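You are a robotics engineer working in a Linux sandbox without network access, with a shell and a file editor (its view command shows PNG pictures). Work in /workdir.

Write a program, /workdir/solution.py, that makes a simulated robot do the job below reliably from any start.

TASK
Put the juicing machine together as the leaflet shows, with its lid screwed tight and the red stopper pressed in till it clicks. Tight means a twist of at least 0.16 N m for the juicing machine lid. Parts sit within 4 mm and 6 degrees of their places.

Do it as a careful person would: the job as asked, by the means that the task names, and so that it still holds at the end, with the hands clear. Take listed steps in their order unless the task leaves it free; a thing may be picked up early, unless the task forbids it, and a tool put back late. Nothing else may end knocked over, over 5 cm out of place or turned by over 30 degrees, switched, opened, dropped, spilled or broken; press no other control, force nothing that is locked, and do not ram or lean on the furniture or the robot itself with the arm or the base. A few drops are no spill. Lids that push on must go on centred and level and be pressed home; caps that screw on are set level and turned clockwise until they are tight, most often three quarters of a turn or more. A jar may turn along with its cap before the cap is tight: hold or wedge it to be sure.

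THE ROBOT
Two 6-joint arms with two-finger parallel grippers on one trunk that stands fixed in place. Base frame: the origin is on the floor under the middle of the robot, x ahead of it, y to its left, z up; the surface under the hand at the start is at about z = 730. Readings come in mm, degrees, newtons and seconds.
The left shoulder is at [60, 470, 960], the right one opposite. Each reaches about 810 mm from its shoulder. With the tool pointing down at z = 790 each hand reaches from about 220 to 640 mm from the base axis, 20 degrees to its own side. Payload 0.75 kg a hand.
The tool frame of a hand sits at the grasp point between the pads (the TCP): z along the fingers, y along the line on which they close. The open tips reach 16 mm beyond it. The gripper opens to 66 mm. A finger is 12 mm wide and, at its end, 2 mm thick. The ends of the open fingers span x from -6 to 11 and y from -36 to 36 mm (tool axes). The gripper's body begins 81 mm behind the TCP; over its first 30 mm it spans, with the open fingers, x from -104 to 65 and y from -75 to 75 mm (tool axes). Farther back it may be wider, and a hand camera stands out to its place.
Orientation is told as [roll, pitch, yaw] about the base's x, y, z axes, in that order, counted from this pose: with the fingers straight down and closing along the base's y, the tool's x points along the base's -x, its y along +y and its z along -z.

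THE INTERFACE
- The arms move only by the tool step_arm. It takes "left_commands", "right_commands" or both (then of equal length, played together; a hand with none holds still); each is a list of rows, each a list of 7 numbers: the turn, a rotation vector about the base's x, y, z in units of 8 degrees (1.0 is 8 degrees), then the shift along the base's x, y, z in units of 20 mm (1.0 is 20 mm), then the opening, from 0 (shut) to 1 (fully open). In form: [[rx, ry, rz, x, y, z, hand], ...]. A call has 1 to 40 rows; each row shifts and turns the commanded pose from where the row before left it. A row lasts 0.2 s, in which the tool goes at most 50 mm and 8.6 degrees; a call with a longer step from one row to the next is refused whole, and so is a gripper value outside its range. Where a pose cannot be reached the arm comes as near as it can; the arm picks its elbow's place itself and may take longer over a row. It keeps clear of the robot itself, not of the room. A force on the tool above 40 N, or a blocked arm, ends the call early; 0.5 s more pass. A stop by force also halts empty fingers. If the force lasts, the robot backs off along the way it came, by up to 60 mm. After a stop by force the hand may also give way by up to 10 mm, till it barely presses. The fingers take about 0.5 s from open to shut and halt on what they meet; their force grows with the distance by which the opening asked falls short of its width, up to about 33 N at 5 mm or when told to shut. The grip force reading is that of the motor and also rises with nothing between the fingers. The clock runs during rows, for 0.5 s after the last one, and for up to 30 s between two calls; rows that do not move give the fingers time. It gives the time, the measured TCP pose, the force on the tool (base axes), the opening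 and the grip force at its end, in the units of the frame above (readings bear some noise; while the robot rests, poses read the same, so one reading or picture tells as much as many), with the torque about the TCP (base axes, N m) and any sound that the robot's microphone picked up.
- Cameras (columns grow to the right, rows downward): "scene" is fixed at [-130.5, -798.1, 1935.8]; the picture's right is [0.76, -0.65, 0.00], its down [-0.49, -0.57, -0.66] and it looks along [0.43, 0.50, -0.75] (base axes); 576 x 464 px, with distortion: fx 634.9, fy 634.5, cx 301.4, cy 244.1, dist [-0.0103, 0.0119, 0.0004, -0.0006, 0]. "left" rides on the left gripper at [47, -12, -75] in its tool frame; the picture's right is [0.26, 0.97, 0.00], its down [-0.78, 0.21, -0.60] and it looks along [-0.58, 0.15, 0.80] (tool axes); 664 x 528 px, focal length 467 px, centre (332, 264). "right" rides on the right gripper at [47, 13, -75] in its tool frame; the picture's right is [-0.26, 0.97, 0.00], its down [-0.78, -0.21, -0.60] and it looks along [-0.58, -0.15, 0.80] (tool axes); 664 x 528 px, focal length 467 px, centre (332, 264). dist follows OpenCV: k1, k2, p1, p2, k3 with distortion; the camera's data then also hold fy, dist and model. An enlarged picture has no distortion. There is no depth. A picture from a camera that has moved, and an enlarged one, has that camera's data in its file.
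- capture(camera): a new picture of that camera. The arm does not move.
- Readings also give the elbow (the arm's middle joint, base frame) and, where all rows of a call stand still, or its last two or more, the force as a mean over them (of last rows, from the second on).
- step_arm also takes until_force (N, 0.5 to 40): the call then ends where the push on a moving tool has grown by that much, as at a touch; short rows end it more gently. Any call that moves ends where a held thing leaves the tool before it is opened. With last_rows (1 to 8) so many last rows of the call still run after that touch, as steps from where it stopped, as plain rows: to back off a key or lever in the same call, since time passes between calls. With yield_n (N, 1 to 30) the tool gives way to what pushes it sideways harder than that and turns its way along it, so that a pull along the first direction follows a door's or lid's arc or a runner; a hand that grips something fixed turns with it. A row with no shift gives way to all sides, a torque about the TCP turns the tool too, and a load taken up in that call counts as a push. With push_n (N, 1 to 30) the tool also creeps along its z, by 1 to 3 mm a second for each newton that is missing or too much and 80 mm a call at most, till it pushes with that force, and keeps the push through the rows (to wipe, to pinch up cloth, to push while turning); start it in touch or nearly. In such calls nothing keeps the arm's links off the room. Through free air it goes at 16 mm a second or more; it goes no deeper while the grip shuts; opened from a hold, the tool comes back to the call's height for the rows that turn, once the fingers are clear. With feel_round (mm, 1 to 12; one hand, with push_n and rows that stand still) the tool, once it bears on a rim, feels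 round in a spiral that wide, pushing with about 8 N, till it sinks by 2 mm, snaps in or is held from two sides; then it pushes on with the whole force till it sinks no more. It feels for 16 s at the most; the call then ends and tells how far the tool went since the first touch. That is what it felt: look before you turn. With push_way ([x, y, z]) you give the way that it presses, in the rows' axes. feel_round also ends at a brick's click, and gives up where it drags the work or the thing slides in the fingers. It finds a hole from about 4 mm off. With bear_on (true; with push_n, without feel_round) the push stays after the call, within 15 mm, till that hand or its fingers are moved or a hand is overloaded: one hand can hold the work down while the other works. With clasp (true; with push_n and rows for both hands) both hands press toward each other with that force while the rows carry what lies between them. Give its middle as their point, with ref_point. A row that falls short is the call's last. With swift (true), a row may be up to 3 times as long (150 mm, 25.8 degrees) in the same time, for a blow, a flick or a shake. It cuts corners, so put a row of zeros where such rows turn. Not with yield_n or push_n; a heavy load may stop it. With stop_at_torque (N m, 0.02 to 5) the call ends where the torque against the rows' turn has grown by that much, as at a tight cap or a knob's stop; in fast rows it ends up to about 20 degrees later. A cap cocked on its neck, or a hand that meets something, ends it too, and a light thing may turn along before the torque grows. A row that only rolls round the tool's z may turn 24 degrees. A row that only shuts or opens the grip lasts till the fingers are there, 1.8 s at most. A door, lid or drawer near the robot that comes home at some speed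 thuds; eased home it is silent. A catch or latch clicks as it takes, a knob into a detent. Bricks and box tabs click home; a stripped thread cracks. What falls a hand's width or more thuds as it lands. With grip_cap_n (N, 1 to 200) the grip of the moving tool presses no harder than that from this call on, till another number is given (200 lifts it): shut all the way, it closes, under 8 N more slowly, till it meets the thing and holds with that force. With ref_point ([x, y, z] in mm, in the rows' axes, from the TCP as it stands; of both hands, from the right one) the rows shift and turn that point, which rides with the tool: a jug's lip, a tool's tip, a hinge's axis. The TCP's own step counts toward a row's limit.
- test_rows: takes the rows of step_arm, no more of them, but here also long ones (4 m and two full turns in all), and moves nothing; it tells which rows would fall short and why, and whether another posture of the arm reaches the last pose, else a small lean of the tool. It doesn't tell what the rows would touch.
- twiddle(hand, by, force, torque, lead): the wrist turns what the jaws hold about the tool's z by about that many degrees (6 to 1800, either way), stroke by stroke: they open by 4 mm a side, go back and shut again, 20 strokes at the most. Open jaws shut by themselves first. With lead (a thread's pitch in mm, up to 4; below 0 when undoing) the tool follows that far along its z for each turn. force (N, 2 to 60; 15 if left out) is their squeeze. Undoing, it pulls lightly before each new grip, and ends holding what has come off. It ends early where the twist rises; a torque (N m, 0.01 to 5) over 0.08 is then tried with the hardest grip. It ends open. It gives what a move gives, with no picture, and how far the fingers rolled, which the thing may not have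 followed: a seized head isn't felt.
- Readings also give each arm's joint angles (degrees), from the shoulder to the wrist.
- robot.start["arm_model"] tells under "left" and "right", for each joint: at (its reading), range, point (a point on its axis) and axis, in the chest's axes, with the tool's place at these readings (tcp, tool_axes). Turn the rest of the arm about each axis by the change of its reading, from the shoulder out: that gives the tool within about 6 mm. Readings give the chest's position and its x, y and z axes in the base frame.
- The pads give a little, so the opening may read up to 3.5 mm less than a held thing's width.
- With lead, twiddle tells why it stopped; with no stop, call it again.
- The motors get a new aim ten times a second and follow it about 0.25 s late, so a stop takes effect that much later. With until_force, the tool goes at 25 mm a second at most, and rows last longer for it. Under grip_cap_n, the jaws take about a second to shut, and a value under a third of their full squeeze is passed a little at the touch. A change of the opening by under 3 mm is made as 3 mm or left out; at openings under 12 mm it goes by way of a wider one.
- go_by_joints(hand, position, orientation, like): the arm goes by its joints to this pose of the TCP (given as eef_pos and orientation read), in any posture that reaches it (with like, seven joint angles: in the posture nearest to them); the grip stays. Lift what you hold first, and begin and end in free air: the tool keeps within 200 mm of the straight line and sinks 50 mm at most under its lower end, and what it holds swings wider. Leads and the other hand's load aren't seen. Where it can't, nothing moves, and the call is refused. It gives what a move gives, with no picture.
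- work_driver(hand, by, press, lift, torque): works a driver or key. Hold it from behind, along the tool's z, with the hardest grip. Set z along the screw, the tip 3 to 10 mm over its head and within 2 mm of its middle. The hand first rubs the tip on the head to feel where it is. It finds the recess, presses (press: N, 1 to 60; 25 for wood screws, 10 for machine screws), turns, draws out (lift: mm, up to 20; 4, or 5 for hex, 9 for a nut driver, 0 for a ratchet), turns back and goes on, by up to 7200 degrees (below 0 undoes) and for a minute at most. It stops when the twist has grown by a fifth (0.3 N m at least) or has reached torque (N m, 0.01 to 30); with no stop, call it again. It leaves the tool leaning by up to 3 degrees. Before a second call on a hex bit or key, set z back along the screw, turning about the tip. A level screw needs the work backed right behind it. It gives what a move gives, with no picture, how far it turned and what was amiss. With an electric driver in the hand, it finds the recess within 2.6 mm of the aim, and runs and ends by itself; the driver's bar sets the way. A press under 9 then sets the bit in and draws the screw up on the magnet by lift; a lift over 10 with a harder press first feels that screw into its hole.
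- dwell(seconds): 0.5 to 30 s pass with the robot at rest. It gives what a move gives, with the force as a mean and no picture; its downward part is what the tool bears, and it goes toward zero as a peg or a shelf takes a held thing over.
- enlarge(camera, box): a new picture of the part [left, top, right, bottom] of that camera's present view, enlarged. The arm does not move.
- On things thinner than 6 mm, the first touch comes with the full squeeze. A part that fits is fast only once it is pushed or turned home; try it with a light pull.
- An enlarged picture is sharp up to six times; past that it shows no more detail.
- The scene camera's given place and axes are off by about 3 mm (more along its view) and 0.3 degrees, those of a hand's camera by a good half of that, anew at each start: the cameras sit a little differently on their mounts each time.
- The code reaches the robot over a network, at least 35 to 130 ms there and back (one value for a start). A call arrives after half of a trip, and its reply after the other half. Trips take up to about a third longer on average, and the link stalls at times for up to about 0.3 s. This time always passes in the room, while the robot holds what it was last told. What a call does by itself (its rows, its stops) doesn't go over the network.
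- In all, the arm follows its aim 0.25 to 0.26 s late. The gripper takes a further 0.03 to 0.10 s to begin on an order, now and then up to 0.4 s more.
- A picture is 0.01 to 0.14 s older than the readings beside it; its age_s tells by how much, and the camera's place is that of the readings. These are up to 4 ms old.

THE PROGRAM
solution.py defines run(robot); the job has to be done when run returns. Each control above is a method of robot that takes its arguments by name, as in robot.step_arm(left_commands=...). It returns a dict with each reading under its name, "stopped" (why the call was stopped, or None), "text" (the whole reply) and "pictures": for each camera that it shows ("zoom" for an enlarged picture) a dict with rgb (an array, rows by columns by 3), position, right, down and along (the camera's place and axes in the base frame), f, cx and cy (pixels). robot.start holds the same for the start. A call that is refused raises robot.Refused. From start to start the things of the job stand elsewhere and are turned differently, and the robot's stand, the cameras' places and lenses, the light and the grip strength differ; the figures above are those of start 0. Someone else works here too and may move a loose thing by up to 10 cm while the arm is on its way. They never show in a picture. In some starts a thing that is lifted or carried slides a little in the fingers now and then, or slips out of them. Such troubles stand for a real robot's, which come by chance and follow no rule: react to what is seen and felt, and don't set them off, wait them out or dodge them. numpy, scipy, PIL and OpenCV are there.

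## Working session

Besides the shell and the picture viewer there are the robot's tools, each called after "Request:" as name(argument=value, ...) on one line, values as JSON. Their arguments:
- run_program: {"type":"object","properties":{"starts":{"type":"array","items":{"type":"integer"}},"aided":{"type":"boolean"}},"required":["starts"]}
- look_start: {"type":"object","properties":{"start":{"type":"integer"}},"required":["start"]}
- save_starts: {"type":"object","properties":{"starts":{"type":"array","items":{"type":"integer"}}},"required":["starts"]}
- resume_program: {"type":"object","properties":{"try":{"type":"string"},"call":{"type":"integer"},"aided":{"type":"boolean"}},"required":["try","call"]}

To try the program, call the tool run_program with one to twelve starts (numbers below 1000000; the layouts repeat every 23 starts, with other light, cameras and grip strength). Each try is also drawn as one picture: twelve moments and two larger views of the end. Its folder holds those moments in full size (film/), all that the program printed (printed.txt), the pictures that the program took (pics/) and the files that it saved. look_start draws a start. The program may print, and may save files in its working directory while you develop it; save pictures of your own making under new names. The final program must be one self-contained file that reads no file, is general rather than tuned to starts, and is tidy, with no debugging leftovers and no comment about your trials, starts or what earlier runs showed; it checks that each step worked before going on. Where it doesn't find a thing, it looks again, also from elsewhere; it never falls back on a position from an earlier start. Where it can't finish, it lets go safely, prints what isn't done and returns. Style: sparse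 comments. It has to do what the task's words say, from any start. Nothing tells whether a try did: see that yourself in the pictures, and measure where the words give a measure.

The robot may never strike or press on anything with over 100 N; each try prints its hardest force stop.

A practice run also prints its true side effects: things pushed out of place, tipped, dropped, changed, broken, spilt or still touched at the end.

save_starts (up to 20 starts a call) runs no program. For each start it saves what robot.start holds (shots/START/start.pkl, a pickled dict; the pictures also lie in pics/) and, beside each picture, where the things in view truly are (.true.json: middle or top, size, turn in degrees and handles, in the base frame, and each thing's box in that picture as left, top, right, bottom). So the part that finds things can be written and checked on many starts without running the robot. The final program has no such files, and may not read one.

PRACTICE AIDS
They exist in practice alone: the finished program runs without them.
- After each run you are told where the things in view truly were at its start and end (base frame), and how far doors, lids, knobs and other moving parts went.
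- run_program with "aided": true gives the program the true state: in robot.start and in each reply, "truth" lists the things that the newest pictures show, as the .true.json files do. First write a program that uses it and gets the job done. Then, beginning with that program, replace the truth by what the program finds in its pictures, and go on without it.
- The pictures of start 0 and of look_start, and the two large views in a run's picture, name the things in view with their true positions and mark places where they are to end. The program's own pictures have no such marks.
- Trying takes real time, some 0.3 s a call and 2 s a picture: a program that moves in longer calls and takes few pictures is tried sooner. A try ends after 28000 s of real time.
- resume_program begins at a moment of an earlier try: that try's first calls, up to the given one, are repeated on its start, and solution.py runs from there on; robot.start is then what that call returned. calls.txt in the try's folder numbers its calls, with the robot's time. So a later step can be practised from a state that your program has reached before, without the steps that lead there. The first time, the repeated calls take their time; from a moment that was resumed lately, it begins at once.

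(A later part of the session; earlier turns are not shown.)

```bash
cd /workdir; cat dev/p7_job.py
```

```text
# ---------------------------------------------------------------- how each part is held and where it goes

class Grip:
    """The finger tips take a part at this radius and height, across this width, opened to this gap.

    The hand leans outward to suit a sloping wall, and may slant about the line on which it closes.
    The spare slants only serve to set a fallen part right again.
    """

    def __init__(self, radius, height, width, gap, slants=(0, 12, 24), lean=0.0, force=200, spare=(42, 55)):
        self.radius, self.width, self.gap, self.force = radius, width, gap, force
        self.back = about("y", lean) @ UP
        each = np.array(sorted({sign * slant for slant in slants + spare for sign in (-1, 1)}) * 2)
        flips = np.repeat((0, 180), len(each) // 2)
        axes = about("y", lean) @ np.array([[0, 1, 0], [1, 0, 0], [0, 0, -1]]) @ about("z", flips) @ about("y", each)
        self.poses = frame((radius, 0, height) - 11 * axes[:, :, 2], axes)
        self.cost = ((np.abs(each) - slants[0]) / 30) ** 2 + 30 * np.isin(np.abs(each), spare)


class Seat:
    """The place of a part on the one below it, and the heights above that place that matter on the way in.

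    The part clears everything at `top`, is lined up at each of the `gates`, may be let go once it
    is down to `engaged`, and is held no lower than `floor`. It may have to be turned by up to
    `swivel` before it fits.
    """

    def __init__(self, below, local, top=0, gates=(), engaged=0, floor=-3, swivel=0):
        self.below, self.local = below, local
        self.top, self.gates, self.engaged, self.floor, self.swivel = top, gates, engaged, floor, swivel

    @property
    def pose(self):
        return self.below.pose @ self.local if self.below else self.local

    def offset(self, body):
        """How far the part is from here: sideways, in height and in tilt."""
        gap = body.place - self.pose[:3, 3]
        return norm(gap[:2]), gap[2], tilt_of(inverse(self.pose) @ body.pose)


GRIPS = {"base": Grip(67.2, 151, 5, 26, (0, 15, 25, 35, 45)),
         "beaker": Grip(40.6, 82, 3, 24, lean=3.9), "cup": Grip(40.6, 82, 3, 24, lean=3.9),
         "sieve": Grip(40.7, 27, 10.5, 28), "bowl": Grip(62.6, 69, 3, 24, lean=1.5),
         "seal": Grip(0, 16, 38, 52, (0, 8, 16, 26), force=4, spare=(45, 60, 75, 90, 105, 120, 135)),
         "cage": Grip(55.4, 59, 5, 22), "strainer": Grip(52.6, 67, 10.5, 27, lean=28),
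         "auger": Grip(0, 68, 21.4, 40, (0, 12, 24, 36), spare=(50, 65, 80)),
         "lid": Grip(0, 64, 54, 66, (0, 12, 24, 36), spare=(50, 65, 80)),
         "hopper": Grip(46, 35, 2.5, 20, (0, 12), lean=42),
         "pusher": Grip(0, 74, 31, 50, (24, 36, 48, 60), spare=(75, 90)),
         "stopper": Grip(0, 24, 21.8, 42, (45, 60, 75, 90, 105, 120), spare=(135,))}
PRESSES = {"seal": Grip(0, 24, 0, 28, (0, 4), spare=()), "stopper": Grip(0, 37, 0, 8, (0, 10, 20), spare=(55,))}
SEATS = {"cup": ("base", polar(RING_RADIUS, PULP_SIDE, PLATE_TOP), 4, [4], 6),
         "beaker": ("base", polar(RING_RADIUS, JUICE_SIDE, PLATE_TOP), 4, [4], 6),
         "sieve": ("beaker", UP * 68.5, 22, [12], 6),
         "bowl": ("base", UP * DECK, 46, [16], 11),
         "seal": ("base", UP * DECK, 85, [41, 16], 18, 11),
         "cage": ("bowl", UP * 5, 80, [80], 36, 28),
         "strainer": ("bowl", UP * 5, 80, [30], 34, 26),
         "auger": ("base", UP * (DECK + 20), 65, [26], 19, -3, 60),
         "lid": ("bowl", UP * 79, 21, [6], 3),
         "hopper": ("lid", UP * 65, 16, [16], 8),
         "pusher": ("hopper", UP * -32, 76, [50], 25),
         "stopper": ("bowl", polar(SPOUT_RADIUS, JUICE_SIDE, 11.7), 12.3, [12.3], 9)}
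SIDES = {"left": ("lid", "bowl", "hopper", "auger", "pusher"),
         "right": ("sieve", "cage", "strainer", "cup", "beaker", "seal", "stopper")}
TURN_STEP = 15
TURNS = spun(np.arange(0, 360, TURN_STEP))
COLLAR = np.r_[-120:121:15, 170, 180, 190]  # clear of the notches for the spouts
PADS = frame((0, 0, 11))
AWKWARD = 24.0
ATTEMPTS = 6
LID_TRAVEL, LID_TURN, LID_TORQUE = 5.0, 270.0, 0.38


def hover(arm, seat):
    """Where a load waits, counted from clear of its seat: the way on from there takes up the shoulder's friction."""
    return 25 * UP + 14 * unit((arm.shoulder - seat.pose[:3, 3]) * (1, 1, 0))


# ---------------------------------------------------------------- looking

class Eyes:
    """Finds the parts and keeps their estimates fresh."""

    def __init__(self, world, mover):
        self.world, self.mover, self.things = world, mover, world.things

    def view(self, arm, target, size, dips, subject=None, busy=()):
        """Looks at a spot from where the least is in the way; the other hand is about to take the busy poses."""
        world, other = self.world, self.world.other(arm)
        options = np.array([(swing, dip, far) for swing in range(-45, 46, 15) for dip in dips for far in (0, 60, 130)])
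        poses = np.array([viewpoint(arm, target, bearing(target - arm.shoulder) + swing, dip, 170 + 2.2 * size + far)
                          for swing, dip, far in options])
        cost = Space(world, arm, gap=FULL_GAP, busy=busy).cost(poses, margin=44) / 2
        cost += (((options - (0, dips[0], 0)) / (45, 25, 90)) ** 2).sum(1)
        screens = [(body.shape, body.pose) for body in world.known() if body is not subject]
        screens += other.solids(busy[0] if busy else None)
        points = target + [polar(0.7 * size, angle, z * size) for angle in range(0, 360, 45) for z in (-0.6, 0.6)]
        for i in np.argsort(cost)[:25]:
            eye = carry(poses[i], world.cameras[arm.name].local[:3, 3])
            cost[i] += 8 * np.any([shape.hides(pose, eye, points) for shape, pose in screens], axis=0).mean() - 8
            cost[i] += min(length_of(arm.pose, poses[i]) / 60, 1)
        if not np.isfinite(cost.min()):
            raise Failure(f"the {arm.name} hand finds no place to look from")
        if arm.opening < 1:
            self.mover.jaws(arm, FULL_GAP)
        if length_of(arm.pose, poses[cost.argmin()]) > 20:
            self.mover.travel(arm, poses[cost.argmin()])
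        return world.look(arm.name)

    def watch(self, arm, body, pose, busy):
        """Sets this hand's camera on the part's coming pose."""
        self.view(arm, carry(pose, body.shape.middle), min(body.shape.size, 75), (28, 15, 42), body, busy)

    def park(self, arm):
        self.mover.travel(arm, viewpoint(arm, np.array([500, 380 * arm.side, 745]), 0, 72, 410))

    def examine(self, body, arms):
        """Looks at a part with these hands' cameras and the fixed one. Returns the best share of it found."""
        found = [self.world.look(arm.name) for arm in arms]
        found.append(self.world.look("scene", body.middle, 2 * body.shape.size + 110))
        return max(each.get(body, 0) for each in found)

    def confirm(self, body, arms):
        """Makes sure that a thing at rest has not been moved."""
        if body not in self.world.seen and self.examine(body, arms) < SEEN / 2:
            body.vague = True
            raise Failure(f"the {body.name} is not where it was")

    def doubt(self, body):
        """Allows for the play that a part has in its seat."""
        self.world.loosen(body, np.r_[0.5, 0.5, 0, 0, 0, DEG if body.parent else 0.2 * DEG])

    def survey(self):
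        world = self.world
        for arm in world.arms.values():
            self.mover.travel(arm, viewpoint(arm, np.array([520, 0, 745]), -45 * arm.side, 42, 520))
        tiles = [View(world, world.shoot("scene", np.array([470, y, 760]), 480), world.cameras["scene"])
                 for y in (330, 0, -330)]
        for name, xs, ys in (("base", (450, 660), (-110, 140)), ("left tray", (450, 600), (220, 490)),
                             ("right tray", (450, 600), (-440, -180))):
            body = self.things[name]
            world.put(body, likeliest(world, body, tiles, xs, ys), np.r_[15, 15, 0.3, 0.002, 0.002, 2 * DEG])
            for tile in tiles:
                world.fit(tile.picture, [body])
            body.vague = False
        for arm in world.arms.values():
            world.look(arm.name)
        for arm in world.arms.values():
            views = (tiles[:2] if arm.name == "left" else tiles[1:]) + self.scan(arm)
            for name in SIDES[arm.name]:
                self.seek(self.things[name], views, (30 * arm.side, 620 * arm.side))

    def scan(self, arm):
        """Views of this hand's half of the table."""
        views = []
        for x, y, heading, dip in ((520, 230, -45, 65), (520, 330, 0, 72), (300, 300, -25, 82)):
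            self.mover.travel(arm, viewpoint(arm, np.array([x, y * arm.side, 745]), heading * arm.side, dip, 410))
            self.world.look(arm.name)
            views.append(View(self.world, self.world.picture, self.things[arm.name + " tray"]))
        return views

    def seek(self, body, views, ys, tilt=None):
        self.assume(body, likeliest(self.world, body, views, (200, 750), sorted(ys), tilt))

    def assume(self, body, pose):
        """The body rests on the table at about this pose."""
        self.world.put(body, pose, np.zeros(6))
        self.world.loosen(body, np.r_[4, 4, 0.3, 0.002, 0.002, 3 * DEG], frame(pose[:3, 3]))
        if body.name == "stopper":
            self.world.loosen(body, spread(1, 5))

    def trial(self, body, views, pose, askew):
        """Fits the thing to the views from this pose. Returns the share of it found in each."""
        self.assume(body, pose)
        if askew:
            self.world.loosen(body, spread(6, 8))
        return [self.world.fit(view.picture, [body]).get(body, 0) for view in views]

    def refind(self, body, views):
        """Searches fresh views round the place where a loose thing was. Returns whether it is found."""
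        before, bounds = body.pose, body.middle[:2, None] + (-130, 130)
        tilts = postures(body) if body.fallen else [min(postures(body), key=lambda tilt: abs(tilt - tilt_of(before)))]
        poses = [before] + [likeliest(self.world, body, views, *bounds, tilt) for tilt in tilts]
        poses += [end_for_end(body, pose) for pose in poses[1:] if on_side(pose)]
        for askew in (body.fallen, True):
            best = max(poses, key=lambda pose: sum(self.trial(body, views, pose, askew)) - 0.1 * (tilt_of(pose) > 45))
            if max(self.trial(body, views, best, askew)) > FOUND:
                body.vague, body.fallen = False, toppled(body)
                return True
        self.assume(body, before)
        return False

    def spot(self, arm, body, size, dips):
        """Looks for a loose thing from near by, and for neighbours that have shifted. Returns whether it is found."""
        world, body.vague = self.world, True
        found = self.view(arm, body.middle, size, dips, body)
        views = [View(world, world.picture, world.cameras[arm.name])]
        if body.fallen:
            views.append(View(world, world.shoot("scene", body.middle, 340), world.cameras["scene"]))
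        if not self.refind(body, views):
            return False
        for other, share in found.items():
            loose = other.name in SEATS and other is not body and not other.parent
            if loose and share < SEEN / 2 and norm(other.place - body.place) < 160:
                self.refind(other, views)
        return True

    def inspect(self, arm, body):
        """Finds a loose thing anew, as it may have been moved or toppled; failing that, it is sought all over."""
        size, before = np.clip(body.shape.size, 50, 100), body.pose
        if self.spot(arm, body, size, (62, 50, 74)):
            return
        body.fallen = body.name in SEATS
        if self.spot(arm, body, 110, (74, 62, 50)):
            return
        for seeker in (arm, self.world.other(arm)) if body.fallen else ():
            views = self.scan(seeker)
            for tilt in postures(body):
                self.seek(body, views, (-60 * seeker.side, 680 * seeker.side), tilt)
                if self.spot(seeker, body, size, (50, 62, 74)):
                    return
        self.assume(body, before)
        raise Failure(f"cannot find the {body.name}")


# ---------------------------------------------------------------- handling

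class Hands:
    """Takes parts, sets them down, presses and turns them."""

    def __init__(self, world, mover, eyes):
        self.world, self.mover, self.eyes, self.base = world, mover, eyes, world.things["base"]

    def backward(self, body, hold):
        """The way along which the fingers leave the part."""
        grip = GRIPS[body.name]
        return body.pose[:3, :3] @ about("z", bearing(hold[:3, 3])) @ grip.back if grip.radius else UP

    def holds(self, body):
        """The tool poses that grip the part, in its own axes, by turn about its axis and by slant."""
        first = bearing(body.pose[2, :3]) + 90 if body.lying else 0
        return TURNS[:, None] @ spun(first) @ GRIPS[body.name].poses

    def costs(self, arm, body, grip, *stations):
        return Space(self.world, arm, [body, self.world.other(arm)], grip.gap).cost(*stations)

    def placing(self, arm, body, seat):
        """How awkward it is to set the part on the seat with each hold."""
        poses = seat.pose @ self.holds(body)
        cost = self.costs(arm, body, GRIPS[body.name], shifted(poses, UP * max(seat.floor, 0)),
                          shifted(poses, UP * seat.top + hover(arm, seat)))
        return np.max([np.roll(cost, -steps, 0) for steps in range(seat.swivel // TURN_STEP + 1)], axis=0)

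    def choose(self, arm, body, seat=None):
        """The best hold for taking the part, the tool's pose with it on the seat, and how awkward they are."""
        grip, holds = GRIPS[body.name], self.holds(body)
        poses = body.pose @ holds
        backs = np.array([[self.backward(body, hold) for hold in row] for row in holds])
        take = self.costs(arm, body, grip, poses, shifted(poses, 60 * backs))
        take += grip.cost + 0.3 * self.world.rng.random(take.shape)
        if body.lying:
            askew = np.maximum(np.abs(poses[..., 2, 1]) - abs(grip.back[0]), 0)
            take += np.where(askew < 0.55, (askew / 0.07) ** 2, np.inf)
        if seat is None:
            return holds.reshape(-1, 4, 4)[take.argmin()], None, take.min()
        total = take[:, None] + self.placing(arm, body, seat)
        if body.name in KEYED:
            total[~np.eye(len(TURNS), dtype=bool)] = np.inf
        i, j, k = np.unravel_index(total.argmin(), total.shape)
        return holds[i, k], seat.pose @ holds[j, k], total.min()

    def approach(self, arm, body, hold, gap, back, clear):
        """Brings the fingers to the hold from this far back, where they are clear, looking twice on the way."""
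        world, mover = self.world, self.mover
        mover.travel(arm, shifted(body.pose @ hold, back * (clear + 35)))
        world.loosen(body, np.r_[1, 1, 0, 0, 0, 0], frame(body.local[:3, 3]))
        if self.eyes.examine(body, [arm]) < SEEN:
            raise Failure(f"the {body.name} is not where it was")
< truncated lines 281-499 >
...rm, 0, grip_cap_n=force)
                mover.strain(arm, arm.pose, -3 * UP)
                start = arm.joints(arm.read)[5]
                tight = self.wind(arm)
                turned += arm.joints(arm.read)[5] - start
                mover.relax(arm)
                mover.jaws(arm, FULL_GAP, grip_cap_n=200)
                if tight:
                    return turned
            raise Failure("the lid does not get tight")
        finally:
            self.roll_to(arm, entry)
            mover.straight(arm, shifted(arm.pose, back * 70), 50)


# ---------------------------------------------------------------- the job

class Job:
    def __init__(self, robot):
        self.world = World(robot)
        self.mover = Mover(self.world)
        self.eyes = Eyes(self.world, self.mover)
        self.hands = Hands(self.world, self.mover, self.eyes)
        self.things, self.arms, self.base = self.world.things, self.world.arms, self.world.things["base"]
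        self.seats = {name: Seat(self.things[below], frame(point), *heights)
                      for name, (below, point, *heights) in SEATS.items()}
        self.trays = [self.things[name + " tray"] for name in self.arms]
        self.owner = {name: arm for arm in self.arms.values() for name in SIDES[arm.name]}
        self.todo = list(SEATS)

    def gaps(self, steps, bodies):
        """How near the base's plate comes to these bodies after each of the steps."""
        tree = cKDTree(np.concatenate([carry(body.pose, body.shape.skin(SKIN_STEP))[:, :2] for body in bodies]))
        sides = [np.linspace(a, b, int(norm(b - a) / 8) + 2) for a, b in self.base.shape.lines if a[2] < 5]
        rim = carry(self.base.pose, np.concatenate(sides))[:, :2] + steps[..., None, :2]
        return tree.query(rim, distance_upper_bound=30)[0].min(-1)

    def best_pull(self, arm):
        """The shift of the base after which this arm can point straight down at it, and how awkward that is."""
        lengths = np.arange(0, 300, 5)
        steps = lengths[:, None] * np.array([polar(1, angle) for angle in range(0, 360, 3)])[:, None]
        gaps = np.minimum.accumulate(self.gaps(steps, self.trays)[:, 1:], axis=1)
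        steps = steps[:, :-1]
        places = self.base.place + steps
        near, far = (np.linalg.norm((places - each.shoulder)[..., :2], axis=2) for each in (arm, self.world.other(arm)))
        excess = [(16 - gaps) / 2, (near - 525) / 6, (far - 595) / 12, (375 - places[..., 0]) / 8]
        cost = (np.maximum(excess, 0) ** 2).sum(0) + (steps[..., 1] / 60) ** 2 + lengths[:-1] / 500
        return steps.reshape(-1, 3)[cost.argmin()], cost.min()

    def place_base(self):
        """Has the base stand where one arm can point straight down at it; that arm is to have the seal, too."""
        pulls = {arm: self.best_pull(arm) for arm in self.arms.values()}
        due = {arm: norm(step) > 25 for arm, (step, _) in pulls.items()}
        main = self.owner["seal"] = min(pulls, key=lambda arm: pulls[arm][1] + 1.5 * arm.side + 5 * due[arm])
        seal, other = self.things["seal"], self.world.other(main)
        if seal.place[1] * main.side < -60:
            self.eyes.inspect(other, seal)
            self.move(seal, other, (270, 0))
        if due[main]:
            self.make_room(pulls[main][0])
            self.pull_base(main)

    def make_room(self, step):
        """Moves loose parts out of the base's way."""
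        for name in self.todo:
            body, arm = self.things[name], self.owner[name]
            if self.gaps(np.linspace(0, 1.1, 30)[:, None] * step, [body]).min() < 16 or body.place[1] * arm.side < 0:
                self.eyes.inspect(arm, body)
                self.move(body, arm)

    def move(self, body, first, wanted=None):
        """Moves a loose part to a better place on the table, and stands it up if it has toppled.

        Where the first arm cannot take it, the part goes over to the other one.
        """
        for arm, upright in product((first, self.world.other(first)), (True, False) if toppled(body) else (False,)):
            seat = Seat(None, frame(self.hands.free_spots(arm, body, wanted)[0])) if upright else None
            hold, _, cost = self.hands.choose(arm, body, seat)
            if np.isfinite(cost):
                break
        else:
            raise Failure(f"no way to hold the {body.name}")
        if arm is not first:
            self.owner[body.name] = arm
        self.eyes.park(self.world.other(arm))
        self.hands.pick(arm, body, hold)
        self.hands.set_aside(arm, wanted)

    def pull_base(self, arm):
        """Draws the base nearer by its collar, since the hands cannot point down where it stands."""
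        world, mover, base, grip, other = self.world, self.mover, self.base, GRIPS["base"], self.world.other(arm)
        holds, step = spun(COLLAR)[:, None] @ grip.poses, self.best_pull(arm)[0]
        space = Space(world, arm, [base, other], grip.gap)
        ends = [pose @ holds for pose in (base.pose, shifted(base.pose, step))]
        cost = 2 * grip.cost + sum(space.cost(poses, shifted(poses, UP * 40)) for poses in ends)
        # Unless it is held on the side to which it goes, the base swings round.
        cost += (norm(step) * wrapped(COLLAR - bearing(step))[:, None] / 1500) ** 2
        if not np.isfinite(cost.min()):
            raise Failure("no way to hold the base")
        best = np.unravel_index(cost.argmin(), cost.shape)
        hold = holds[best]
        self.eyes.view(other, np.array([(base.place[0] + 330) / 2, base.place[1], TABLE + 100]), 90, (32, 45), base,
                       [poses[best] for poses in ends])
        self.eyes.confirm(base, [other])
        self.hands.approach(arm, base, hold, grip.gap, UP, 26)
        mover.jaws(arm, 0)
        height, drag, stalls = arm.place[2], 10.0, 0
        for _ in range(30):
            step = self.best_pull(arm)[0]
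            if norm(step) < 6:
                break
            step = unit(step) * min(norm(step), 22)
            # The waist is weak, so a base that sticks is rocked along the arm's own line.
            step = step + (stalls > 0) * (-1) ** stalls * 14 * unit((arm.shoulder - arm.place) * (1, 1, 0))
            steer = np.clip(-bearing(base.pose[:3, 0]), -4, 4)
            before = arm.place
            aim = frame(np.r_[(before + step)[:2], height], about("z", steer) @ (base.pose @ hold)[:3, :3])
            mover.strain(arm, aim, drag * unit(step) + 8 * UP)
            moved = (arm.place - before) * (1, 1, 0)
            stalls = stalls + 1 if moved @ step < 0.25 * norm(step) ** 2 else 0
            drag = np.clip(norm(arm.force[:2]), 8, 25)
            base.local = shifted(base.pose, moved)
            world.loosen(base, np.r_[3, 3, 0, 0, 0, 2 * DEG])
            world.look("scene", base.place + UP * 60, 400)
            world.look(other.name)
        mover.relax(arm)
        mover.jaws(arm, grip.gap)
        mover.straight(arm, shifted(arm.pose, UP * 50))
        world.loosen(base, np.r_[2, 2, 0, 0, 0, 1 * DEG])
        self.eyes.examine(base, [other])

    def bring(self, body):
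        """Takes the part from where it is to its seat."""
        hands, seat = self.hands, self.seats[body.name]
        for moves in range(3):
            arm = self.owner[body.name]
            if body.parent is None:
                self.eyes.inspect(arm, body)
            if self.seated(body):
                return
            hold, planned, cost = hands.choose(arm, body, seat)
            if cost < AWKWARD * (1 + 3 * moves):
                break
            self.move(body, arm)
        else:
            raise Failure(f"no way to bring the {body.name} to its place")
        busy = [shifted(planned, UP * height) for height in (seat.gates[-1], seat.floor)]
        busy += [shifted(planned, UP * seat.top + hover(arm, seat))]
        busy += [shifted(body.pose @ hold, UP * height) for height in (0, 70)]
        self.eyes.watch(self.world.other(arm), body, shifted(seat.pose, UP * seat.gates[-1]), busy)
        self.eyes.confirm(self.base, [self.world.other(arm)])
        hands.pick(arm, body, hold)
        hands.lower(arm, seat, planned)
        hands.release(arm)

    def locate(self, body, drop):
        """Finds the part on the machine: most likely it has sunk by this much, or else it is caught on the way."""
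        seat, start = self.seats[body.name], body.pose
        height = seat.offset(body)[1]
        arms = sorted(self.arms.values(), key=lambda arm: norm(arm.place - body.middle))
        likely = shifted(levelled(start) if height - drop < 3 else start, -UP * drop)
        guesses = [(likely, spread(1.5, 2)), (start, spread(3, 4))]
        guesses += [(shifted(start, UP * (gate - height)), spread(3, 4)) for gate in seat.gates if gate < height]
        self.eyes.doubt(seat.below)

        def share(guess):
            self.world.put(body, *guess, self.base)
            return self.eyes.examine(body, arms)

        if share(guesses[0]) < PLAIN and share(max(guesses, key=share)) < 0.3:
            self.fell(body, start[:3, 3])
            raise Failure(f"cannot see the {body.name} on the machine")

    def fell(self, body, point):
        """The part is likely on the table below this point, any way up."""
        self.eyes.assume(body, frame((*point[:2], floor_under(self.world, point[None])[0])) @ resting(body))
        body.fallen = True

    def seated(self, body):
        aside, height, tilt = self.seats[body.name].offset(body)
        return aside < 3.5 and -LID_TRAVEL - 3 < height < 2.5 and tilt < max(4, 120 / body.shape.size)

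    def ready_to_press(self, body):
        seat = self.seats[body.name]
        aside, height, tilt = seat.offset(body)
        return body.name in PRESSES and aside < 4.5 and height < seat.gates[0] - 3 and tilt < 30

    def press_home(self, body):
        """The stopper has to click. The seal is silent: it is pressed till it sinks no more."""
        seat = self.seats[body.name]
        for _ in range(4):
            aside, height, _ = seat.offset(body)
            if self.world.clicked() or aside > 4.5:
                break
            self.hands.press(body, seat)
            self.locate(body, height)
            if height - seat.offset(body)[1] < 3:
                break
        if body.name == "stopper" and not self.world.clicked():
            raise Failure("the stopper does not click")

    def tighten(self, lid):
        turned = self.hands.screw(lid)
        self.world.loosen(self.things["bowl"], np.r_[1, 1, 0, 0, 0, 3 * DEG])
        self.locate(lid, min(turned / LID_TURN, 1) * LID_TRAVEL)
        if self.seats["lid"].offset(lid)[1] > 2 - LID_TRAVEL:
            raise Failure("the lid is not screwed down")

    def install(self, body):
        """Does whatever is still missing for the part to sit in its place."""
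        name, seat = body.name, self.seats[body.name]
        if "bowl" in self.todo:
            self.place_base()
        if not (body.parent and (self.seated(body) or self.ready_to_press(body))):
            self.world.heard = ""
            self.bring(body)
            self.locate(body, 0 if name in PRESSES else seat.offset(body)[1])
        if name in PRESSES:
            self.press_home(body)
        if not (self.seated(body) or name == "stopper" and seat.offset(body)[1] < 4):
            raise Failure(f"the {name} is not seated")
        if name == "lid":
            self.tighten(body)

    def review(self):
        """Looks again at the parts that stand loosely on the machine; one that is gone is due again."""
        for name in ("pusher", "hopper", "sieve", "beaker", "cup"):
            body, arm = self.things[name], self.arms["left" if name == "cup" else "right"]
            if name not in self.todo and body not in self.world.seen:
                self.eyes.view(arm, body.middle, 70, (42, 28, 55), body)
                if body not in self.world.seen and self.eyes.examine(body, [arm]) < SEEN / 2:
                    self.world.attach(body, None)
                    self.todo.insert(0, name)

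    def recover(self):
        """Frees the hands after a step that went wrong, and finds the base again if it has been moved."""
        for arm in self.arms.values():
            if arm.opening == 0:
                self.mover.relax(arm)
            if arm.load and not self.hands.holding(arm):
                self.dropped(arm)
            elif arm.opening == 0 and not arm.load:
                self.mover.jaws(arm, min(arm.gap + 20, FULL_GAP), grip_cap_n=200)
                self.mover.straight(arm, shifted(arm.pose, UP * 40), 50)
        moved = self.base.vague
        if moved:
            free = [arm for arm in self.arms.values() if not arm.load]
            self.eyes.inspect(min(free, key=lambda arm: norm(arm.shoulder - self.base.place)), self.base)
        for arm in self.arms.values():
            if arm.load:
                self.hands.set_aside(arm)
        if moved:
            self.review()

    def dropped(self, arm):
        """The load is out of the fingers: it is either on the machine or on the table below the hand."""
        body = arm.load
        aside, height, _ = self.seats[body.name].offset(body)
        self.hands.release(arm)
        if aside < 20:
            self.locate(body, height)
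        else:
            self.fell(body, body.place)

    def attempt(self, step, *arguments):
        try:
            step(*arguments)
            return True
        except (Failure, self.world.robot.Refused, ValueError, cv2.error) as failure:
            print(f"setback: {failure}")
            return False

    def persist(self, step):
        if not any(self.attempt(self.recover) and self.attempt(step) for _ in range(ATTEMPTS)):
            raise Failure(f"gave up after {ATTEMPTS} attempts")

    def next_part(self):
        self.install(self.things[self.todo[0]])
        self.todo.pop(0)

    def stand_back(self):
        for arm in self.arms.values():
            self.eyes.view(arm, self.base.place + UP * 190, 110, (35, 25, 45), self.base)

    def assemble(self):
        self.persist(self.eyes.survey)
        for _ in range(3):
            while self.todo:
                self.persist(self.next_part)
            self.persist(self.stand_back)
            self.persist(self.review)
            if not self.todo:
                return
        raise Failure("the parts do not stay in their places")

    def withdraw(self):
        """Leaves unfinished work with the hands empty and out of the way."""
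        self.attempt(self.recover)
        for arm in self.arms.values():
            if arm.load:
                self.attempt(self.hands.let_down, arm)
            self.attempt(self.eyes.park, arm)


def run(robot):
    job = Job(robot)
    try:
        job.assemble()
    except Failure as failure:
        print(failure)
        job.withdraw()
    print("not done: " + ", ".join(job.todo) if job.todo else "the juicing machine is put together")
```

```bash
cd /workdir; sed -n 275,505p dev/p7_job.py
```

```text
        """Brings the fingers to the hold from this far back, where they are clear, looking twice on the way."""
        world, mover = self.world, self.mover
        mover.travel(arm, shifted(body.pose @ hold, back * (clear + 35)))
        world.loosen(body, np.r_[1, 1, 0, 0, 0, 0], frame(body.local[:3, 3]))
        if self.eyes.examine(body, [arm]) < SEEN:
            raise Failure(f"the {body.name} is not where it was")
        mover.jaws(arm, gap)
        mover.reach(arm, shifted(body.pose @ hold, back * clear), 2.0)
        if self.eyes.examine(body, [arm]) < SEEN:
            raise Failure(f"the {body.name} is not where it was")
        mover.reach(arm, body.pose @ hold, 1.2, speed=50)

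    def pick(self, arm, body, hold):
        world, mover, grip = self.world, self.mover, GRIPS[body.name]
        back = self.backward(body, hold)
        depth = ((body.shape.corners - hold[:3, 3]) @ body.pose[:3, :3].T @ back).max()
        self.approach(arm, body, hold, grip.gap, back, max(depth, -5) + 23)
        mover.jaws(arm, 0, grip_cap_n=grip.force)
        if not max(grip.width - 4.5, 0.3) < arm.gap < grip.width + 4:
            raise Failure(f"the fingers missed the {body.name}")
        world.attach(body, arm)
        arm.load = body
        mover.check(arm, mover.straight(arm, shifted(arm.pose, UP * 30), 50))
        self.check_hold(arm, 1.5, [arm])

    def holding(self, arm):
        return arm.load is not None and arm.gap > max(GRIPS[arm.load.name].width - 6, 0.3)

    def find_load(self, arm, slip, arms):
        """Finds out how the part now lies in the fingers. Returns whether it is there."""
        for doubt in (slip, 4):
            self.world.loosen(arm.load, spread(doubt, 2 * doubt), PADS)
            if self.holding(arm) and self.eyes.examine(arm.load, arms) >= SEEN:
                return True
        return False

    def check_hold(self, arm, slip, arms):
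        if not self.find_load(arm, slip, arms):
            raise Failure(f"lost hold or sight of the {arm.load.name}")

    def goal(self, arm, seat, planned, height, aside=0):
        """The tool pose, near the planned one, that holds the load this high above the seat."""
        pose, local = shifted(seat.pose, UP * height + aside), arm.load.local
        if arm.load.name not in KEYED:
            axes = pose[:3, :3].T @ planned[:3, :3] @ local[:3, :3]
            pose = pose @ spun(np.arctan2(axes[1, 0] - axes[0, 1], axes[0, 0] + axes[1, 1]) / DEG)
        return pose @ inverse(local)

    def sink(self, arm, seat, planned, floor, aside=0, swivel=0):
        """Lowers the load in short steps, till it bears on something or is down to this height.

        Where it bears too early, it is turned by up to the swivel. Returns the plan, turned likewise.
        """
        aim = height = seat.offset(arm.load)[1]
        turns = [4.0 * np.sign(swivel)] * (abs(swivel) // 4)
        while height > floor + 2 and aim > floor - 4:
            if height - aim < 4.5:
                aim = min(aim, height) - 3
            elif turns and height > seat.engaged:
                planned = spun(turns.pop()) @ planned
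            else:
                break
            reply = self.mover.nudge(arm, self.goal(arm, seat, planned, aim, aside), arm.load.place, touching=True)
            height = seat.offset(arm.load)[1]
            if reply["stopped"]:
                break
        self.mover.relax(arm)
        return planned

    def lower(self, arm, seat, planned):
        """Takes the load through the seat's gates; where it catches, it is raised and tried a little to one side."""
        mover, body = self.mover, arm.load
        cameras = [arm, self.world.other(arm)]
        mover.travel(arm, self.goal(arm, seat, planned, seat.top, hover(arm, seat)))
        self.eyes.doubt(seat.below)
        self.check_hold(arm, 1.5, cameras)
        self.eyes.confirm(self.base, cameras)
        if seat.top > seat.gates[0] + 5:
            mover.reach(arm, self.goal(arm, seat, planned, seat.top + 8), 2.0, body.place, 40)
        tried, first = [], planned
        while len(tried) < 14:
            gate = max([gate for gate in seat.gates if gate < seat.offset(body)[1] + 4] + seat.gates[-1:])
            aside = polar(0.6 * np.sqrt(tried.count(gate)), 137.5 * len(tried))
            tried.append(gate)
            mover.reach(arm, self.goal(arm, seat, planned, gate + 7, aside), 1.5, body.place, 40)
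            self.check_hold(arm, 0.5, cameras)
            mover.reach(arm, self.goal(arm, seat, planned, gate + 4, aside), 0.7, body.place, 40)
            floor = max([lower + 7 for lower in seat.gates if lower < gate] + [seat.floor])
            swivel = seat.swivel if twist_between(first, planned)[5] < 20 * DEG else -seat.swivel
            planned = self.sink(arm, seat, planned, floor, aside, swivel)
            self.check_hold(arm, 1, cameras)
            if seat.offset(body)[1] < seat.engaged and self.centred(arm, seat, planned):
                return
        raise Failure(f"the {body.name} does not go in")

    def centred(self, arm, seat, planned):
        """Whether the load may be let go. One that has to drop the last bit is lined up once more."""
        for _ in range(3):
            if seat.floor < 15 or seat.offset(arm.load)[0] < 1.5:
                break
            self.mover.reach(arm, self.goal(arm, seat, planned, seat.floor + 1), 0.7, arm.load.place, 40)
            self.check_hold(arm, 0.5, [arm, self.world.other(arm)])
        return seat.offset(arm.load)[0] < 3

    def release(self, arm):
        """Opens the fingers and draws them off the part."""
        body, mover = arm.load, self.mover
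        back = self.backward(body, inverse(body.local))
        self.world.attach(body, None)
        arm.load = None
        mover.jaws(arm, GRIPS[body.name].gap, grip_cap_n=200)
        mover.straight(arm, shifted(arm.pose, back * 30), 50)

    def free_spots(self, arm, body, wanted=None):
        """Points on the table away from everything, best first: near the wanted one, or else handy for this arm."""
        spots = grid((255, 571), (-480, 481), 15.0).astype(float)
        spots[:, 2] = floor_under(self.world, spots)
        points = np.concatenate([carry(other.pose, other.shape.skin(SKIN_STEP))
                                 for other in self.world.known() if other is not body])
        room = cKDTree(points[points[:, 2] > TRAY + 2, :2]).query(spots[:, :2])[0] - max(body.shape.radius, 30)
        away, reach = (np.linalg.norm(spots[:, :2] - point, axis=1)
                       for point in (wanted or (380, 340 * arm.side), arm.shoulder[:2]))
        excess = [(40 - room) / 8, (285 - spots[:, 0]) / 25, (275 - reach) / 12, away / 100]
        return spots[(np.maximum(excess, 0) ** 2).sum(0).argsort()[:50:5]]

    def landing(self, arm, spots):
        """The pose in which to set the load down. One that cannot be stood up is laid so that it can be next time."""
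        body, angles = arm.load, np.arange(-180, 180, 15)[:, None]
        space = Space(self.world, arm, [body])
        for tilt, spot in product(postures(body), spots):
            ways = frame(spot, about("z", bearing(arm.shoulder - spot) + angles))
            poses = ways @ resting(body, tilt) @ (TURNS if tilt else TURNS[:1])
            tools = poses @ inverse(body.local)
            cost = space.cost(tools, shifted(tools, UP * 30))
            if tilt:
                cost += ((angles + 60 * arm.side) / 30) ** 2 + (tools[..., 2, 1] / 0.1) ** 2
            if np.isfinite(cost.min()):
                return poses.reshape(-1, 4, 4)[cost.argmin()]
        raise Failure(f"no way to set the {body.name} down")

    def set_aside(self, arm, wanted=None):
        """Sets the load down where it is easy to take again."""
        body = arm.load
        pose = self.landing(arm, self.free_spots(arm, body, wanted))
        self.mover.travel(arm, shifted(pose @ inverse(body.local), UP * 30))
        self.find_load(arm, 1.5, [arm])
        self.mover.reach(arm, shifted(pose @ inverse(body.local), UP * 8), 2.0, speed=40)
        self.let_down(arm)
        self.eyes.assume(body, pose)

    def let_down(self, arm):
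        """Lowers the load onto whatever is under it, and lets go."""
        body = arm.load
        height = carry(body.pose, body.shape.corners)[:, 2].min() - floor_under(self.world, body.place[None])[0]
        self.sink(arm, Seat(None, shifted(body.pose, -UP * height)), arm.pose, -4)
        self.release(arm)

    def press(self, body, seat):
        """Pushes the part straight down with the finger tips, one of them on its high side, ever harder."""
        world, mover, grip = self.world, self.mover, PRESSES[body.name]
        holds = (TURNS[:, None] @ grip.poses).reshape(-1, 4, 4)
        poses = seat.pose @ holds
        arms = list(world.arms.values())
        cost = np.array([self.costs(arm, body, grip, poses, shifted(poses, UP * 45)) for arm in arms])
        cost += np.tile(10 * grip.cost, len(TURNS)) + grip.gap * np.abs(poses[:, :2, 0] @ body.pose[:2, 2])
        if not np.isfinite(cost.min()):
            raise Failure(f"no way to press the {body.name}")
        cost += [[length_of(arm.pose, pose) / 200 for pose in poses] for arm in arms]
        i, j = np.unravel_index(cost.argmin(), cost.shape)
        arm, hold = arms[i], holds[j]
        self.eyes.watch(world.other(arm), body, seat.pose, [poses[j], shifted(poses[j], UP * 100)])
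        _, height, tilt = seat.offset(body)
        raised = max(height, 0) + 6 + body.shape.radius * np.sin(tilt * DEG)
        if tilt > 8:
            top = (carry(body.pose, UP * body.shape.height) - seat.pose[:3, 3]) * (1, 1, 0)
            hold = shifted(hold, unit(top) * min(norm(top), 4.5) @ seat.pose[:3, :3])
        if length_of(arm.pose, shifted(seat.pose @ hold, UP * (raised + 20))) > 25:
            mover.travel(arm, shifted(seat.pose @ hold, UP * (raised + 20)))
        self.eyes.examine(body, [arm, world.other(arm)])
        mover.jaws(arm, grip.gap)
        mover.reach(arm, shifted(seat.pose @ hold, UP * raised), 1.0, speed=40)
        for push in np.arange(3, 30, 1.5):
            home = seat.pose @ hold
            reply = mover.strain(arm, shifted(home, UP * (arm.place[2] - home[2, 3] - 1)), -push * UP, 2)
            sunk = body.name == "seal" and arm.place[2] - home[2, 3] < 3
            if reply["stopped"] or world.clicked() or arm.force[2] > (22 if sunk else 32):
                break
        mover.relax(arm)
        mover.straight(arm, shifted(arm.pose, UP * 35), 50)

    def roll_to(self, arm, angle):
        """Turns the open hand on the spot, to this angle of its last joint."""
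        left = angle - arm.joints(arm.read)[5]
        count = int(abs(left) / 8) + 1
        self.mover.roll(arm, left / count, count)

    def wind(self, arm):
        """One clockwise stroke, in small steps once the twist rises. Returns whether it got tight."""
        lead = LID_TRAVEL / LID_TURN
        for _ in range(12):
            count = min(int((160 - arm.joints(arm.read)[5]) / 6), 40)
            if count < 2:
                break
            if self.mover.roll(arm, 6, count, lead, stop_at_torque=0.25)["stopped"]:
                for _ in range(10):
                    if self.mover.roll(arm, 2, 1, lead)[arm.name + "_ft_torque"][2] >= LID_TORQUE:
                        return True
                    if arm.joints(arm.read)[5] > 160:
                        break
        return False

    def screw(self, lid):
        """Turns the lid by its chute till it is tight, coming in from the side. Returns how far it went."""
        world, mover, turned = self.world, self.mover, 0.0
        arm = min(world.arms.values(), key=lambda arm: norm(arm.shoulder - lid.place))
        back = unit((arm.shoulder - lid.place) * (1, 1, 0))
        upright = frame(carry(lid.pose, (0, 0, 45)), about("z", bearing(-back)) @ DOWN_POSE)
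        hold, entry = inverse(lid.pose) @ upright, arm.joints(upright)[5] - arm.offsets[5]
        self.eyes.watch(world.other(arm), lid, lid.pose, [upright @ spun(angle) for angle in (0, 90, 180, 270)])
        self.approach(arm, lid, hold, FULL_GAP, back, 52)
        try:
            for force in (24, 24, 200, 200):
                self.roll_to(arm, -150)
                mover.reach(arm, frame(carry(lid.pose, hold[:3, 3]), about("z", bearing(-arm.pose[:3, 0])) @ DOWN_POSE))
                mover.jaws(arm, 0, grip_cap_n=force)
                mover.strain(arm, arm.pose, -3 * UP)
                start = arm.joints(arm.read)[5]
                tight = self.wind(arm)
                turned += arm.joints(arm.read)[5] - start
                mover.relax(arm)
                mover.jaws(arm, FULL_GAP, grip_cap_n=200)
```

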